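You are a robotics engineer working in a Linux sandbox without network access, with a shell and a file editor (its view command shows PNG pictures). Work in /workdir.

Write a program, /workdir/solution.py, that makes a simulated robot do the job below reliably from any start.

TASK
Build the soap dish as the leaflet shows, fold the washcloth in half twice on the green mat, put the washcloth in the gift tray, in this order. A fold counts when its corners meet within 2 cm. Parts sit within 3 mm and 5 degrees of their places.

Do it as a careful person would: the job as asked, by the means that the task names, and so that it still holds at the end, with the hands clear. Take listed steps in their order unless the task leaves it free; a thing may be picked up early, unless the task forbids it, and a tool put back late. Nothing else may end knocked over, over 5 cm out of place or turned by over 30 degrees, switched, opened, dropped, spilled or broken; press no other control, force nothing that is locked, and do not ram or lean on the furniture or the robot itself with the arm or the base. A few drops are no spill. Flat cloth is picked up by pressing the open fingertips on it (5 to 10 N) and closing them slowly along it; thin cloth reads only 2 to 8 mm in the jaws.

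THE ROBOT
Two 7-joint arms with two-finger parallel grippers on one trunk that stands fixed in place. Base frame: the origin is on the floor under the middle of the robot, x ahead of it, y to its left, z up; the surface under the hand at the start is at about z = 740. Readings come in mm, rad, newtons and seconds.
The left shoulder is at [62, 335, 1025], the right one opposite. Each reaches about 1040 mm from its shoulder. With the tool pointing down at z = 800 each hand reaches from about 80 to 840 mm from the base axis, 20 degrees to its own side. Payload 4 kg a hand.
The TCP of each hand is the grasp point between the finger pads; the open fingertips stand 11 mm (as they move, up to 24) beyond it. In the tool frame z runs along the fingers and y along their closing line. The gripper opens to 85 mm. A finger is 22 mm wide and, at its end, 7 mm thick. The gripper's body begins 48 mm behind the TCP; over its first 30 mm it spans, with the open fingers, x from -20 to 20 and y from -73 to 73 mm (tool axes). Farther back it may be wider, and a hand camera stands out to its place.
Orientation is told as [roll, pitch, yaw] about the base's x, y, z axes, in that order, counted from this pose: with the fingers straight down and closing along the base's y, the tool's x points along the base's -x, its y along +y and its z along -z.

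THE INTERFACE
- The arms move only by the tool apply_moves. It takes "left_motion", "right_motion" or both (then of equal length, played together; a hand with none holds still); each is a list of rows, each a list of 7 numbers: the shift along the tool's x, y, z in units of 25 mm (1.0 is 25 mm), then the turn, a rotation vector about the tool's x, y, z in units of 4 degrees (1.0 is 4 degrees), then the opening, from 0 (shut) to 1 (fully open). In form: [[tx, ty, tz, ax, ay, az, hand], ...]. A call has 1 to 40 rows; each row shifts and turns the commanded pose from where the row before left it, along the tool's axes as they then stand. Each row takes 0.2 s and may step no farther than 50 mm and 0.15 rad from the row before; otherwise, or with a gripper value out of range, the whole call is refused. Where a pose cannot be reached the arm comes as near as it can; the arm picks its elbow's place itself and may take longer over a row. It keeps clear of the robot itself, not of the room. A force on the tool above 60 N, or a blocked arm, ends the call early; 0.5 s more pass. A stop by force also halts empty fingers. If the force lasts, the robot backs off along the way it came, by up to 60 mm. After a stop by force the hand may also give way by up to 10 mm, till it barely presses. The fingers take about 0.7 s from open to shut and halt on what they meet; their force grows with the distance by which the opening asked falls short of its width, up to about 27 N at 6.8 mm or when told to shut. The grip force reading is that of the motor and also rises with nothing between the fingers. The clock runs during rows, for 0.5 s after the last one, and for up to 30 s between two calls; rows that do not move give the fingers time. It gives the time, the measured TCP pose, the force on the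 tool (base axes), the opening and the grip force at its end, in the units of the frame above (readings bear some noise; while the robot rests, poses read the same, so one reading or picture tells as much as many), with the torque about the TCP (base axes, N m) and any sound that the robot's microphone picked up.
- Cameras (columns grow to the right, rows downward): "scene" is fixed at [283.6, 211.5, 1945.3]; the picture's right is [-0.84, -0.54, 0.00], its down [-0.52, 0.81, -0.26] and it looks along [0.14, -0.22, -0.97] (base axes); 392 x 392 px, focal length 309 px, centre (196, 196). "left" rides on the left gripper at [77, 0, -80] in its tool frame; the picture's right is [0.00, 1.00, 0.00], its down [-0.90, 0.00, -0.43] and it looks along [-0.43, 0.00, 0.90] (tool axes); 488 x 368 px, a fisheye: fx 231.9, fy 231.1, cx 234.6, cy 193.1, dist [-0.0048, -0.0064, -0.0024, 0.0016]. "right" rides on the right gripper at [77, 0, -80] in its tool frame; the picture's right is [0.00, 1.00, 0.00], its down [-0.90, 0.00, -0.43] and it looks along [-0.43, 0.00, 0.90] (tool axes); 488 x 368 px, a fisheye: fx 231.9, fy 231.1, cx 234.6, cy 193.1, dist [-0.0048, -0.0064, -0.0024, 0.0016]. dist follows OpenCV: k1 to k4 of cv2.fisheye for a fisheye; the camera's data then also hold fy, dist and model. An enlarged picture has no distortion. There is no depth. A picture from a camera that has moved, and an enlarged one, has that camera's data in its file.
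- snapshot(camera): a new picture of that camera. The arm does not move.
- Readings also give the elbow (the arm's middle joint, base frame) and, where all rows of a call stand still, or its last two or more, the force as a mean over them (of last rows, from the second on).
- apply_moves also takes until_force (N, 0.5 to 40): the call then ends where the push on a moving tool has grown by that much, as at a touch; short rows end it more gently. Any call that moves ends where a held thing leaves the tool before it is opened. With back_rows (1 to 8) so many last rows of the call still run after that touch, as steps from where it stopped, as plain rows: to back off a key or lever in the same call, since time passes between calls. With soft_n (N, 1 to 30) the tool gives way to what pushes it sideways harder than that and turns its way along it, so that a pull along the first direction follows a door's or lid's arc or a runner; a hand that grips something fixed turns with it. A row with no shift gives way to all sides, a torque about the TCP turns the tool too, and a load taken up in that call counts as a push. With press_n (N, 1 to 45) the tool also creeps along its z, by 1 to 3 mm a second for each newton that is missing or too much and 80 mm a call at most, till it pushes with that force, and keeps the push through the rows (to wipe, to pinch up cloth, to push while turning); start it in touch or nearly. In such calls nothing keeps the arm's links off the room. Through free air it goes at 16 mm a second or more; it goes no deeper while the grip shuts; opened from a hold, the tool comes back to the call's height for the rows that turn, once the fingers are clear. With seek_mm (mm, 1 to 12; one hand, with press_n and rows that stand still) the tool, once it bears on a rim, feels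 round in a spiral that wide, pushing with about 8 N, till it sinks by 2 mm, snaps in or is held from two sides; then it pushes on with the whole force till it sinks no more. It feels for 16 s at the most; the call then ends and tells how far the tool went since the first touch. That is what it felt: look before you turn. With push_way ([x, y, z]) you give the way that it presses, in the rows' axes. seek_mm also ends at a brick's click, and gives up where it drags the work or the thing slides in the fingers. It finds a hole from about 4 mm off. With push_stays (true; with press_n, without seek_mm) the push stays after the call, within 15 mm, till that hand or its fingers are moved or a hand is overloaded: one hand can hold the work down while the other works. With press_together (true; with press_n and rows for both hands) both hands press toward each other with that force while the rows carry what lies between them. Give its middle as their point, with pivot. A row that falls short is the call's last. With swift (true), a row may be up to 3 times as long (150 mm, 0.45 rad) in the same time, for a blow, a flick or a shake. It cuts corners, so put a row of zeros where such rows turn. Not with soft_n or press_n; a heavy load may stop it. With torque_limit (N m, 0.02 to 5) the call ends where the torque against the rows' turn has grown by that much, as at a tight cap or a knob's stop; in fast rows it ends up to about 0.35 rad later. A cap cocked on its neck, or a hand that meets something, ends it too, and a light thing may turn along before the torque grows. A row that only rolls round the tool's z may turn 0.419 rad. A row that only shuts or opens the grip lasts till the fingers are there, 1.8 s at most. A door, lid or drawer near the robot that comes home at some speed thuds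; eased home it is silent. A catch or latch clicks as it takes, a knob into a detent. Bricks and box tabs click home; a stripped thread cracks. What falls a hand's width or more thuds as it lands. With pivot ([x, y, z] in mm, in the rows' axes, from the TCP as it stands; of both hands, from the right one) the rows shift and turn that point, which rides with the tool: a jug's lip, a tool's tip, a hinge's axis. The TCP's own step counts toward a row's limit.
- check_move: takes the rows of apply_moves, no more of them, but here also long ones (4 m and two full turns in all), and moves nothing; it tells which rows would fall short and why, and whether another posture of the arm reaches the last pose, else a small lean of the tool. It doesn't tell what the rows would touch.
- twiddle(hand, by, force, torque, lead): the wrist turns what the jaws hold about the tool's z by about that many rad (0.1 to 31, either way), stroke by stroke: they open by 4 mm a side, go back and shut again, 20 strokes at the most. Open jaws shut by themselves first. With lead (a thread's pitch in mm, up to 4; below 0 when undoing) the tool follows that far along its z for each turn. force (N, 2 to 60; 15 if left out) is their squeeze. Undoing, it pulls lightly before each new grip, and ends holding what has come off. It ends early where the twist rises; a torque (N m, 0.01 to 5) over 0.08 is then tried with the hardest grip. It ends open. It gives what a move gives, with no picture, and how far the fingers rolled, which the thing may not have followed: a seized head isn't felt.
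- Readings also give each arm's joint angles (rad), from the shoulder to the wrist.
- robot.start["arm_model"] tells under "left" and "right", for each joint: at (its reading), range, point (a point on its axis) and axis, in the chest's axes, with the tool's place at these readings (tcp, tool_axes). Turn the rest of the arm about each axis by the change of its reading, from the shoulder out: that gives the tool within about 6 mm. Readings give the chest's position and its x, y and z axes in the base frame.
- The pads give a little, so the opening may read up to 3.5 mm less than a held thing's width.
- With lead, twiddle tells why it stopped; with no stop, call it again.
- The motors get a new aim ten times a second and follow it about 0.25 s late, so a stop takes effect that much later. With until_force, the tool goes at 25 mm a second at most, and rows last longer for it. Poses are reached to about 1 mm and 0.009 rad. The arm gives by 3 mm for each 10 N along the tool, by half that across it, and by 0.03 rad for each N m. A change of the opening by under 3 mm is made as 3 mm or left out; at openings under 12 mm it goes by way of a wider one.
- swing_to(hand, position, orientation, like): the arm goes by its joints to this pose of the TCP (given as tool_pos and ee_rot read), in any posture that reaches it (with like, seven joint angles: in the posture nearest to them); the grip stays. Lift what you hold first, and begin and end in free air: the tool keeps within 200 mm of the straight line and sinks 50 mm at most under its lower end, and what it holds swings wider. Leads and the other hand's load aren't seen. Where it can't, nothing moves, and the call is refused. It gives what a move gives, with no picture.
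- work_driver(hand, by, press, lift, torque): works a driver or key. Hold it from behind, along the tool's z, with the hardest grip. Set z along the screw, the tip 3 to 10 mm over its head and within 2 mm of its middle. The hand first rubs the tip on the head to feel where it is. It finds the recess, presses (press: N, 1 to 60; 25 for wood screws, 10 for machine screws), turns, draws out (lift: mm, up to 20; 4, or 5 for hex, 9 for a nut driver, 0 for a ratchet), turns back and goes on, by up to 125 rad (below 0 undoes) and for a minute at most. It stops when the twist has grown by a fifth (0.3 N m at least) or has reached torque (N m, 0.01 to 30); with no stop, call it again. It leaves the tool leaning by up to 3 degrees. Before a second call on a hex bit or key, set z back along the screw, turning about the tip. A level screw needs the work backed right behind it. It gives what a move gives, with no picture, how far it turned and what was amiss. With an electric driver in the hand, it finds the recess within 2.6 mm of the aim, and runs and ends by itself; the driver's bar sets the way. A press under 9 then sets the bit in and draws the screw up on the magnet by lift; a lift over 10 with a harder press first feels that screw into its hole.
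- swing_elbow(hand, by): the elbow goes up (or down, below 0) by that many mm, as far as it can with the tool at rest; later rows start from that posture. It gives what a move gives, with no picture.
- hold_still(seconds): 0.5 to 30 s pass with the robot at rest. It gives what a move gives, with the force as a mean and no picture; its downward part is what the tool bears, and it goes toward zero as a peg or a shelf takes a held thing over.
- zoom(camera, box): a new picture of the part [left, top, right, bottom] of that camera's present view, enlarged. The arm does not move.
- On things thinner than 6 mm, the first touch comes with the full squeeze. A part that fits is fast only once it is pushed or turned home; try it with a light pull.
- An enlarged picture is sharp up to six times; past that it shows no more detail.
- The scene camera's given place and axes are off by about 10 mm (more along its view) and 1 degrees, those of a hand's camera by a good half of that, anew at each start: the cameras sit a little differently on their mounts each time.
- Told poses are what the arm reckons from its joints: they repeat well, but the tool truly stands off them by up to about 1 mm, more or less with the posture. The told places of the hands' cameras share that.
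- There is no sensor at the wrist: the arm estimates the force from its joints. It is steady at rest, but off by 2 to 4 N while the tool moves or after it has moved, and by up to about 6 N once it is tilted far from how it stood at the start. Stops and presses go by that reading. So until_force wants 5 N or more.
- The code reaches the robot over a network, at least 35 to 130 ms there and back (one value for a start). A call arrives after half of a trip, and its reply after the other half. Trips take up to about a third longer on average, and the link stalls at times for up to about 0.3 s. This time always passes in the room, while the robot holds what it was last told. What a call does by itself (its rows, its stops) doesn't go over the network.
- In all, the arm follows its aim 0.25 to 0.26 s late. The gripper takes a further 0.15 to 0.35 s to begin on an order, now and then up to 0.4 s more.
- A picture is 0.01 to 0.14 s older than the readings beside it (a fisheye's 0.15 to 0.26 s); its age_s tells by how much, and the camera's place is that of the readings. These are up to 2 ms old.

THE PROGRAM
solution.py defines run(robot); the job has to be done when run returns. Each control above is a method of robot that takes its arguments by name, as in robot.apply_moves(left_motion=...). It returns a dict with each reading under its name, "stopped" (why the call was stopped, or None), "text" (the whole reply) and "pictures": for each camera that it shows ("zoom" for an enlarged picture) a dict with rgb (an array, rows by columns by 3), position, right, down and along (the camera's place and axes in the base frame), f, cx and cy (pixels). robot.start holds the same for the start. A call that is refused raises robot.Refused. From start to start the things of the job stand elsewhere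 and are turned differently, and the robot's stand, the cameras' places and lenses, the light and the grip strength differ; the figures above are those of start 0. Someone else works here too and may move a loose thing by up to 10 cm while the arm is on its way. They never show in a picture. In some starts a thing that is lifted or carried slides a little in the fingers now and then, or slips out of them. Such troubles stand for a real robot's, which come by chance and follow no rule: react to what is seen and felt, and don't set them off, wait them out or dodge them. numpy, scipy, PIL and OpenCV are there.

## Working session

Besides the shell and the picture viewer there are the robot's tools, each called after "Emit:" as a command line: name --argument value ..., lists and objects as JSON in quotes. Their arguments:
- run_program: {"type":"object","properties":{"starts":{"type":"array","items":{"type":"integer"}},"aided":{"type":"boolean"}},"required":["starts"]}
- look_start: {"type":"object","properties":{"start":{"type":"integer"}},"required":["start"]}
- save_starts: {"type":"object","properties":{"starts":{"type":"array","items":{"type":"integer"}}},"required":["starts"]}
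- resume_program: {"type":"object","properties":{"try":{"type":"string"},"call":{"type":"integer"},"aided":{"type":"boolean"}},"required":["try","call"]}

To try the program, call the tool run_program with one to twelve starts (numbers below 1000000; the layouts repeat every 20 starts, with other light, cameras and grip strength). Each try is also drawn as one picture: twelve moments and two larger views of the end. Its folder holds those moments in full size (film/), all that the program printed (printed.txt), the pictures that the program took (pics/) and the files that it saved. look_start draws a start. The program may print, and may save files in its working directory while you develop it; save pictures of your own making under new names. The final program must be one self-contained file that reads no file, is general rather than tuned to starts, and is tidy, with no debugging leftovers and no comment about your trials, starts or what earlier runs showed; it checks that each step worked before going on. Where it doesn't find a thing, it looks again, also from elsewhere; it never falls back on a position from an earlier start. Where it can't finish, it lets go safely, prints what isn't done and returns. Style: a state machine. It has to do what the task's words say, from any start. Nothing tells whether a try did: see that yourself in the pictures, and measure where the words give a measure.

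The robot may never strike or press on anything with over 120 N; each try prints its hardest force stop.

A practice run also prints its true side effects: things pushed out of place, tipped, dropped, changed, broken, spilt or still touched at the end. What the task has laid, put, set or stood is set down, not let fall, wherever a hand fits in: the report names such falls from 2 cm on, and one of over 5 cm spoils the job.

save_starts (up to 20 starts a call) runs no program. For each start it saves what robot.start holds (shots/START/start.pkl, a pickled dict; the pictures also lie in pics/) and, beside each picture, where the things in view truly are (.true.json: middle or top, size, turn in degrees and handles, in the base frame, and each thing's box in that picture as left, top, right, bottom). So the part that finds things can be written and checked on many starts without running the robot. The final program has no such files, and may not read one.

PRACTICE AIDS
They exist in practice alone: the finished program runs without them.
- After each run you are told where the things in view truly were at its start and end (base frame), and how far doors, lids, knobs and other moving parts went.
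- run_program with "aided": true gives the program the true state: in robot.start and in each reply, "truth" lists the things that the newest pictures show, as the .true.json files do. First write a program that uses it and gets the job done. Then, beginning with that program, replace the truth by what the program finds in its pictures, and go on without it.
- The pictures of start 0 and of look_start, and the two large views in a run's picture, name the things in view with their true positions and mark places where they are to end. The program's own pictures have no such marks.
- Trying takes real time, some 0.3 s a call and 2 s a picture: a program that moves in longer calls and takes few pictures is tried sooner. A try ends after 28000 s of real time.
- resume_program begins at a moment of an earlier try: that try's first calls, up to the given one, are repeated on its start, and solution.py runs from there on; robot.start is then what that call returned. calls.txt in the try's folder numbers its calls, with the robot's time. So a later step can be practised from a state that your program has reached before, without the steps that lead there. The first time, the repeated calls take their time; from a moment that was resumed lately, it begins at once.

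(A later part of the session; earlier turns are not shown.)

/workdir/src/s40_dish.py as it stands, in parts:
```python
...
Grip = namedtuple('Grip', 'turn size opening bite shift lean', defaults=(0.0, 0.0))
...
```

Emit:
run_program --starts '[2,5,8,9,7]' --aided true

```text
start 2: the program ran to its end; ended at 659 s after 407 calls; force stops 0; side effects: none; picture: runs/016_start2/film.png
truly, at the start (base frame, mm): soap dish frame middle [411.0, -317.0, 748.0], turned -86.0 degrees; wooden slat middle [729.0, -369.0, 754.0], turned 88.0 degrees; wooden slat middle [691.0, -368.0, 754.0], turned 88.0 degrees; wooden slat middle [653.0, -366.0, 754.0], turned 88.0 degrees; wooden slat middle [615.0, -365.0, 754.0], turned 88.0 degrees; wooden slat middle [577.0, -364.0, 754.0], turned 88.0 degrees; wooden slat middle [539.0, -363.0, 754.0], turned 88.0 degrees; violet soap bar middle [631.0, -459.0, 757.0], turned 178.0 degrees; washcloth middle [625.0, 111.0, 760.0], its own corners [[663.0, 51.0, 743.0], [581.0, 118.0, 743.0], [564.0, 231.0, 749.0], [749.0, 118.0, 745.0]], 41% lying open; green mat top [734.0, -180.0, 740.0], turned 90.0 degrees; gift tray top [632.0, -412.0, 745.0], turned 178.0 degrees; gift tray middle [632.0, -412.0, 752.0], turned 178.0 degrees; wing nut middle [661.0, -750.0, 758.0], turned -180.0 degrees
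truly, at the end (base frame, mm): soap dish frame middle [412.0, -317.0, 748.0], turned -84.0 degrees; wooden slat middle [404.0, -263.0, 762.0], turned 156.0 degrees; wooden slat middle [413.0, -330.0, 759.0], turned 6.0 degrees; wooden slat middle [411.0, -304.0, 759.0], turned -174.0 degrees; wooden slat middle [417.0, -356.0, 759.0], turned -174.0 degrees; wooden slat middle [527.0, -358.0, 754.0], turned -94.0 degrees; wooden slat middle [538.0, -362.0, 754.0], turned 86.0 degrees; violet soap bar middle [631.0, -459.0, 757.0], turned 178.0 degrees; washcloth middle [625.0, 111.0, 760.0], its own corners [[663.0, 51.0, 743.0], [581.0, 118.0, 743.0], [564.0, 231.0, 749.0], [749.0, 118.0, 745.0]], 41% lying open; green mat top [734.0, -180.0, 740.0], turned 90.0 degrees; gift tray top [632.0, -412.0, 745.0], turned 178.0 degrees; gift tray middle [632.0, -412.0, 752.0], turned 178.0 degrees
Stopped: too many tries at find parts
NOT done: build the soap dish
NOT done: fold the washcloth twice
NOT done: put the washcloth in the tray
RESULT [(-55, -2, 22, 52, -30), (13, 0, 19, 180, 0), (53, 110, 14, 0, -10), (58, 121, 14, 0, -10), (164, 203, 17, 0, -8)] 7 {'inspect_d': 20, 'find_part': 31, 'pick_part': 30, 'set_slat': 8, 'put_aside': 5}

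start 5: the program ran to its end; ended at 479 s after 328 calls; force stops 0; side effects: none; picture: runs/016_start5/film.png
truly, at the start (base frame, mm): soap dish frame middle [434.0, -139.0, 748.0], turned -86.0 degrees; wooden slat middle [681.0, -356.0, 754.0], turned -11.0 degrees; wooden slat middle [688.0, -318.0, 754.0], turned -11.0 degrees; wooden slat middle [695.0, -281.0, 754.0], turned -11.0 degrees; wooden slat middle [702.0, -243.0, 754.0], turned -11.0 degrees; wooden slat middle [709.0, -206.0, 754.0], turned -11.0 degrees; wooden slat middle [716.0, -169.0, 754.0], turned -11.0 degrees; violet soap bar middle [607.0, -245.0, 757.0], turned 79.0 degrees; washcloth middle [510.0, 292.0, 759.0], its own corners [[559.0, 237.0, 743.0], [463.0, 286.0, 743.0], [425.0, 389.0, 750.0], [633.0, 325.0, 745.0]], 43% lying open; green mat top [734.0, -30.0, 740.0], turned 90.0 degrees; gift tray top [654.0, -254.0, 745.0], turned 79.0 degrees; gift tray middle [654.0, -254.0, 752.0], turned 79.0 degrees
truly, at the end (base frame, mm): soap dish frame middle [446.0, -137.0, 748.0], turned -92.0 degrees; wooden slat middle [517.0, -190.0, 749.0], turned -23.0 degrees; wooden slat middle [444.0, -176.0, 759.0], turned -3.0 degrees; wooden slat middle [447.0, -124.0, 759.0], turned -3.0 degrees; wooden slat middle [433.0, -96.0, 758.0], turned 24.0 degrees; wooden slat middle [445.0, -150.0, 759.0], turned -3.0 degrees; wooden slat middle [443.0, -202.0, 759.0], turned -3.0 degrees; violet soap bar middle [607.0, -245.0, 757.0], turned 79.0 degrees; washcloth middle [510.0, 292.0, 759.0], its own corners [[559.0, 237.0, 743.0], [463.0, 286.0, 743.0], [425.0, 389.0, 750.0], [633.0, 325.0, 745.0]], 43% lying open; green mat top [734.0, -30.0, 740.0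], turned 90.0 degrees; gift tray top [654.0, -254.0, 745.0], turned 79.0 degrees; gift tray middle [654.0, -254.0, 752.0], turned 79.0 degrees
Stopped: too many tries at find parts
NOT done: build the soap dish
NOT done: fold the washcloth twice
NOT done: put the washcloth in the tray
RESULT [(-41, -14, 18, 107, 26), (50, 73, 9, 0, -21), (102, 165, 17, 0, -9)] 7 {'inspect_d': 21, 'find_part': 31, 'pick_part': 30, 'set_slat': 7, 'put_aside': 2}

start 8: the program ran to its end; ended at 601 s after 392 calls; force stops 0; side effects: none; picture: runs/016_start8/film.png
truly, at the start (base frame, mm): soap dish frame middle [332.0, -294.0, 748.0], turned -84.0 degrees; wooden slat middle [485.0, -311.0, 754.0], turned 179.0 degrees; wooden slat middle [485.0, -349.0, 754.0], turned 179.0 degrees; wooden slat middle [485.0, -387.0, 754.0], turned 179.0 degrees; wooden slat middle [484.0, -425.0, 754.0], turned 179.0 degrees; wooden slat middle [484.0, -463.0, 754.0], turned 179.0 degrees; wooden slat middle [483.0, -501.0, 754.0], turned 179.0 degrees; violet soap bar middle [577.0, -407.0, 757.0], turned -91.0 degrees; washcloth middle [505.0, 182.0, 759.0], its own corners [[553.0, 131.0, 743.0], [456.0, 179.0, 743.0], [421.0, 283.0, 749.0], [627.0, 209.0, 745.0]], 42% lying open; green mat top [634.0, -180.0, 740.0], turned 90.0 degrees; gift tray top [530.0, -407.0, 745.0], turned -91.0 degrees; gift tray middle [530.0, -407.0, 752.0], turned -91.0 degrees; wing nut middle [561.0, -750.0, 758.0], turned 180.0 degrees; wing nut middle [561.0, -800.0, 758.0], turned 180.0 degrees; short wall middle [709.0, -750.0, 773.0], turned 180.0 degrees; wing nut middle [561.0, -850.0, 758.0], turned 180.0 degrees
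truly, at the end (base frame, mm): soap dish frame middle [328.0, -296.0, 748.0], turned -84.0 degrees; wooden slat middle [318.0, -258.0, 766.0], turned -13.0 degrees; wooden slat middle [316.0, -244.0, 760.0], turned 145.0 degrees; wooden slat middle [326.0, -283.0, 759.0], turned -174.0 degrees; wooden slat middle [335.0, -361.0, 759.0], turned -174.0 degrees; wooden slat middle [332.0, -332.0, 760.0], turned -174.0 degrees; wooden slat middle [329.0, -309.0, 759.0], turned -174.0 degrees; violet soap bar middle [577.0, -407.0, 757.0], turned -91.0 degrees; washcloth middle [505.0, 182.0, 759.0], its own corners [[553.0, 131.0, 743.0], [456.0, 179.0, 743.0], [421.0, 283.0, 749.0], [627.0, 209.0, 745.0]], 42% lying open; green mat top [634.0, -180.0, 740.0], turned 90.0 degrees; gift tray top [530.0, -407.0, 745.0], turned -91.0 degrees; gift tray middle [530.0, -407.0, 752.0], turned -91.0 degrees
Stopped: too many tries at find parts
NOT done: build the soap dish
NOT done: fold the washcloth twice
NOT done: put the washcloth in the tray
RESULT [(-53, -6, 20, 64, -41), (-39, -6, 26, 62, -19), (36, 0, 20, 42, 0), (136, 236, 17, 0, -7)] 7 {'inspect_d': 16, 'find_part': 31, 'pick_part': 29, 'set_slat': 10}

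start 9: the program ran to its end; ended at 514 s after 329 calls; force stops 0; side effects: none; picture: runs/016_start9/film.png
truly, at the start (base frame, mm): soap dish frame middle [384.0, -295.0, 748.0], turned -105.0 degrees; wooden slat middle [542.0, -210.0, 754.0], turned -179.0 degrees; wooden slat middle [542.0, -248.0, 754.0], turned -179.0 degrees; wooden slat middle [543.0, -286.0, 754.0], turned -179.0 degrees; wooden slat middle [544.0, -324.0, 754.0], turned -179.0 degrees; wooden slat middle [544.0, -362.0, 754.0], turned -179.0 degrees; wooden slat middle [545.0, -400.0, 754.0], turned -179.0 degrees; violet soap bar middle [636.0, -304.0, 757.0], turned -89.0 degrees; washcloth middle [515.0, 217.0, 761.0], its own corners [[556.0, 159.0, 743.0], [473.0, 228.0, 743.0], [458.0, 340.0, 750.0], [638.0, 212.0, 745.0]], 40% lying open; green mat top [684.0, -80.0, 740.0], turned 90.0 degrees; gift tray top [589.0, -304.0, 745.0], turned -89.0 degrees; gift tray middle [589.0, -304.0, 752.0], turned -89.0 degrees; wing nut middle [611.0, -650.0, 758.0], turned -180.0 degrees; leaflet middle [831.0, -76.0, 873.0], turned -93.0 degrees; wing nut middle [611.0, -700.0, 758.0], turned -180.0 degrees; short wall middle [759.0, -650.0, 773.0], turned -180.0 degrees
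truly, at the end (base frame, mm): soap dish frame middle [362.0, -262.0, 748.0], turned -107.0 degrees; wooden slat middle [352.0, -298.0, 760.0], turned 163.0 degrees; wooden slat middle [344.0, -324.0, 759.0], turned 163.0 degrees; wooden slat middle [366.0, -249.0, 759.0], turned 164.0 degrees; wooden slat middle [358.0, -220.0, 759.0], turned 180.0 degrees; wooden slat middle [381.0, -199.0, 759.0], turned 164.0 degrees; wooden slat middle [356.0, -273.0, 762.0], turned 163.0 degrees; violet soap bar middle [636.0, -304.0, 757.0], turned -89.0 degrees; washcloth middle [515.0, 217.0, 761.0], its own corners [[556.0, 159.0, 743.0], [473.0, 228.0, 743.0], [458.0, 340.0, 750.0], [638.0, 212.0, 745.0]], 40% lying open; green mat top [684.0, -80.0, 740.0], turned 90.0 degrees; gift tray top [589.0, -304.0, 745.0], turned -89.0 degrees; gift tray middle [589.0, -304.0, 752.0], turned -89.0 degrees
Stopped: too many tries at find parts
NOT done: build the soap dish
NOT done: fold the washcloth twice
NOT done: put the washcloth in the tray
RESULT [(-66, 0, 19, 180, 1), (-40, 274, 17, 0, 18), (-39, -16, 19, 108, 17), (12, -3, 22, 6, 0), (37, 1, 20, 51, 0)] 7 {'inspect_d': 17, 'find_part': 31, 'pick_part': 30, 'set_slat': 8, 'put_aside': 3}

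start 7: the program ran to its end; ended at 612 s after 396 calls; force stops 0; side effects: none; picture: runs/016_start7/film.png
truly, at the start (base frame, mm): soap dish frame middle [381.0, -215.0, 748.0], turned 58.0 degrees; wooden slat middle [648.0, -299.0, 754.0], turned -4.0 degrees; wooden slat middle [650.0, -261.0, 754.0], turned -4.0 degrees; wooden slat middle [653.0, -223.0, 754.0], turned -4.0 degrees; wooden slat middle [656.0, -185.0, 754.0], turned -4.0 degrees; wooden slat middle [659.0, -147.0, 754.0], turned -4.0 degrees; wooden slat middle [661.0, -109.0, 754.0], turned -4.0 degrees; violet soap bar middle [562.0, -197.0, 757.0], turned 86.0 degrees; washcloth middle [552.0, 328.0, 760.0], its own corners [[601.0, 277.0, 743.0], [506.0, 330.0, 743.0], [472.0, 438.0, 748.0], [681.0, 342.0, 745.0]], 41% lying open; green mat top [684.0, 20.0, 740.0], turned 90.0 degrees; gift tray top [609.0, -201.0, 745.0], turned 86.0 degrees; gift tray middle [609.0, -201.0, 752.0], turned 86.0 degrees
truly, at the end (base frame, mm): soap dish frame middle [380.0, -214.0, 748.0], turned 59.0 degrees; wooden slat middle [346.0, -270.0, 759.0], turned -31.0 degrees; wooden slat middle [373.0, -225.0, 759.0], turned -31.0 degrees; wooden slat middle [386.0, -203.0, 759.0], turned -30.0 degrees; wooden slat middle [360.0, -248.0, 759.0], turned -31.0 degrees; wooden slat middle [401.0, -164.0, 759.0], turned 106.0 degrees; wooden slat middle [464.0, -217.0, 750.0], turned -6.0 degrees; violet soap bar middle [562.0, -197.0, 757.0], turned 86.0 degrees; washcloth middle [552.0, 328.0, 760.0], its own corners [[601.0, 277.0, 743.0], [506.0, 330.0, 743.0], [472.0, 438.0, 748.0], [681.0, 342.0, 745.0]], 41% lying open; green mat top [684.0, 20.0, 740.0],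 turned 90.0 degrees; gift tray top [609.0, -201.0, 745.0], turned 86.0 degrees; gift tray middle [609.0, -201.0, 752.0], turned 86.0 degrees
Stopped: too many tries at pick part
NOT done: build the soap dish
NOT done: fold the washcloth twice
NOT done: put the washcloth in the tray
RESULT [(41, -74, 10, 47, 25), (54, 8, 19, 128, -43), (108, -147, 17, 0, 27)] 7 {'inspect_d': 17, 'find_part': 30, 'pick_part': 31, 'set_slat': 8, 'put_aside': 3}
```

```bash
cd /workdir; cat > dev/pk.sh <<'E'
#!/bin/bash
grep -E 'TEST|close|take|LOST|aside \[|!!|short by|TRUE' runs/$1_start$2/log.txt | tr -s ' ' | sed 's/Grip(turn=\([0-9.]\{1,3\}\)[0-9]*, size=[0-9]*, opening=\([0-9]*\), bite=\([0-9]*\), shift=\([-0-9.]*\), lean=\([-0-9.]*\))/G(\1,\2,\3,\4,\5)/; s/\([0-9]\{3\}\)\.[0-9]*/\1/g; s/(\[-\?[0-9]*, -\?[01], 19\], \(0\|180\)),\? \?//g; s/ TRUE \[\]//; s/!! .*out of reach.*short by/REACH/' | cut -c1-110 | tr '\n' '|' | sed 's/| close/\nclose/g; s/||*/|/g' | sed -n "${3:-1,\$}p"; echo
E
chmod +x dev/pk.sh; dev/pk.sh 016 5 1,22; echo; dev/pk.sh 016 2 1,22
```

```text
close 1.00 [ 680 -354 751 0. 0. 2.96] 9.0 G(0,22,7,0.0,0.0)| take -0.3 12.2| TEST 0 None 1|
close 0.98 [ 715 -168 753 0. 0.01 2.96] 9.0 G(0,22,7,0.0,0.0)| take -0.2 12.2| short by [-0. -0. 0.1] [-0.1, -1.2, 4.0]|
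close 0.99 [ 687 -317 752 0. 0. 2.96] 9.0 G(0,22,7,0.0,0.0)| take 1.1 12.2| TEST 1 (0, 2.8, 0) 1| short by [-0.5 -0. 7.1]|
close 0.99 [ 709 -205 753 0. 0.02 2.96] 9.0 G(0,22,7,0.0,0.0)| take 0.4 12.2| TEST 2 (4, 0, 0) 1| short by [-0.1 0.3 6.9]| TRUE [([-13, 4, 23], 6), ]
close 0.60 [476 -92.3 760 0. -0.05 1.59] 6.0 G(1.5,77,6,0.0,-0.5)| take -0.5 0.0| TRUE [([-13, 4, 23], 6), ]
close 0.74 [ 428 -152 762 0. -0.08 3.22] 9.0 G(1.5,75,7,0.0,0.0)| take 2.7 66.5| !! stopped in row 3 (right hand): the held thing left the tool; the commanded pose is now the measured one| aside [ 690 -169 777 0. 0. 4.53]|
close 0.63 [ 433 -152 758 0. -0. 3.22] 9.0 G(1.5,75,7,0.0,0.0)| take 0.1 66.9| aside [ 700 -170 774 -0. 0.01 4.52]|
close 0.40 [429 -85.35 767 0. 0.02 0.09] 6.0 G(1.5,77,6,0.0,-0.5)
close 0.98 [ 700 -168 752 0. 0.01 2.95] 9.0 G(0,22,7,0.0,0.0)| take 0.3 12.2| short by [-0.4 -0.6 0.2] [0.3, -0.8, 0.5]|
close 0.98 [ 694 -279 751 0. -0.02 2.96] 9.0 G(0,22,7,0.0,0.0)| take 0.0 12.2| TEST 3 (0, 0, 0.08) 1| short by [0.4 0.3 6.9]| TRUE [([-57, -73, 9], 0), ]
close 1.00 [ 701 -242 751 0. -0.01 2.96] 9.0 G(0,22,7,0.0,0.0)| take -0.1 12.2| TEST 4 None 1| TRUE [([-57, -73, 9], 0), ([37, 11, 19], 100), ]
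close 0.54 [ 420 -106 758 0. -0.04 3.68] 9.0 G(1.5,75,7,0.0,0.0)
close 0.93 [ 513 -191 758 0. 0.2 2.77] 9.0 G(0,22,7,0.0,0.0)| take 0.3 0.0| TRUE [([-57, -73, 9], 0), ([37, 12, 19], 100), ]
close 0.54 [ 421 -106 760 0. -0.12 3.64] 6.0 G(1.5,75,7,0.0,0.0)
close 0.94 [ 514 -191 761 0. 0.22 2.77] 9.0 G(0,22,7,0.0,0.0)| take 0.1 0.0| TRUE [([-56, -73, 9], 0), ([37, 12, 19], 100), ]
close 0.58 [ 420 -104 759 0. -0.06 3.67] 9.0 G(1.5,75,7,0.0,0.0)| take 7.9 36.1| !! stopped in row 4 (right hand): the held thing left the tool; the commanded pose is now the measured one| LOST 7.6| TRUE [([-52, -72, 9], 0), ([40, 15, 18], 107), ]
close 0.00 [ 445 -196 775 0. -0. -0.04] 9.0 G(1.5,77,6,0.0,-0.5)
close 0.59 [ 518 -191 760 0. 0.29 2.74] 9.0 G(0,22,7,0.0,0.0)| take -0.7 0.0| TRUE [([-51, -72, 9], 0), ([40, 15, 18], 107), ]
close 0.29 [448 -84.04 771 0. -0.04 3.19] 6.0 G(1.5,75,7,0.0,0.0)
close 0.61 [ 518 -191 759 0. 0.27 2.74] 9.0 G(0,17,7,0.0,0.0)| take 0.7 0.0| TRUE [([-51, -72, 9], 0), ([40, 15, 18], 107), ]
close 0.26 [452 -96.25 754 0. 0.22 3.28] 9.0 G(1.5,75,7,0.0,0.0)



close 1.00 [ 577 -363 751 0. -0.01 1.54] 9.0 G(0,22,7,0.0,0.0)| take -0.7 12.0| TEST 0 None -1|
close 1.00 [ 729 -368 752 0. -0.02 1.54] 9.0 G(0,22,7,0.0,0.0)| take 0.3 12.0| short by [ 0.7 0.1 -0.1] [0.5, -0.7, 0.9]|
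close 0.83 [ 528 -358 752 0. -0.01 1.49] 9.0 G(0,22,7,0.0,0.0)| take 7.2 21.6|
close 0.76 [ 527 -359 752 0. -0.01 1.5 ] 9.0 G(0,17,7,0.0,0.0)| take 7.6 16.8|
close 0.76 [ 527 -359 752 0. -0. 1.5 ] 9.0 G(0,17,7,14,0.0)| take 7.3 17.2|
close 0.76 [ 527 -359 752 0. -0.01 1.5 ] 9.0 G(0,17,7,-14,0.0)| take 7.4 16.8|
close 0.40 [ 529 -360 756 0. 0.06 1.54] 9.0 G(1.5,75,7,0.0,0.0)
close 1.00 [ 691 -367 751 0. -0.02 1.54] 9.0 G(0,22,7,0.0,0.0)| take -0.7 12.0| TEST 1 (0, 2.8, 0) -1| short by [-0.4 0.1 7. ]| TRUE [([-40, 0, 20], 42)]
close 0.75 [ 416 -366 762 0. 0.06 0.17] 6.0 G(1.5,77,6,0.0,-0.5)| take 0.8 67.2| aside [ 710 -384 767 0. 0.85 3.11]| TRUE [([-40, 1, 20], 42)]
close 0.60 [ 416 -362 759 0. -0.11 -0.09] 9.0 G(1.5,77,6,0.0,-0.5)| take 2.9 68.0| aside [ 525 -458 769 -0.01 0.85 3.1 ]|
close 1.00 [ 615 -365 752 0. 0.01 1.54] 9.0 G(0,22,7,0.0,0.0)| take 0.2 12.0| short by [-0.1 -0.2 0.1] [2.1, 1.0, 1.5]|
close 0.80 [ 552 -460 749 0. 0. 1.41] 6.0 G(1.5,77,6,0.0,-0.5)| take 0.1 66.8| aside [ 591 -371 768 -0. 0.85 3.1 ]|
close 1.00 [ 601 -372 753 0. 0.02 1.54] 9.0 G(0,22,7,0.0,0.0)| take -0.7 12.0| TEST 2 (4, 0, 0) -1| short by [0.2 0.5 7.2]| TRUE [([-12, -3, 23], 174), ]
close 0.87 [ 417 -328 760 0. -0.08 0.12] 9.0 G(1.5,75,7,0.0,0.0)| take -0.4 67.6| aside [ 603 -371 773 0. 0. 3.11]|
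close 1.00 [ 603 -372 752 0. 0.01 1.53] 9.0 G(0,22,7,0.0,0.0)| take -1.0 12.0| short by [0.1 0.1 0.3] [2.2, 1.4, 1.1]|
close 1.00 [ 653 -366 753 0. 0.02 1.54] 9.0 G(0,22,7,0.0,0.0)| take 0.2 12.0| TEST 3 (0, 0, 0.08) 1| short by [ 0.5 -0.1 7.2]|
close 0.24 [ 554 -364 786 0. 0.37 1.37] 6.0 G(1.5,77,6,0.0,-0.5)
close 1.00 [ 727 -390 749 0. -0.02 1.57] 6.0 G(1.5,77,3,0.0,0.8)| take 0.1 66.8| aside [ 643 -384 772 0.01 -0.55 1.53]|
close 1.00 [ 643 -374 752 0. -0.01 -0.03] 9.0 G(0,22,7,0.0,0.0)| take 0.2 12.0| TEST 4 None -1| TRUE [([55, 4, 22], 52), ]
close 0.26 [ 414 -271 764 0. -0.07 2.69] 9.0 G(1.5,77,6,0.0,-0.5)
close 0.49 [ 359 -434 748 0. 0. 1.57] 6.0 G(0,22,7,0.0,0.0)
```

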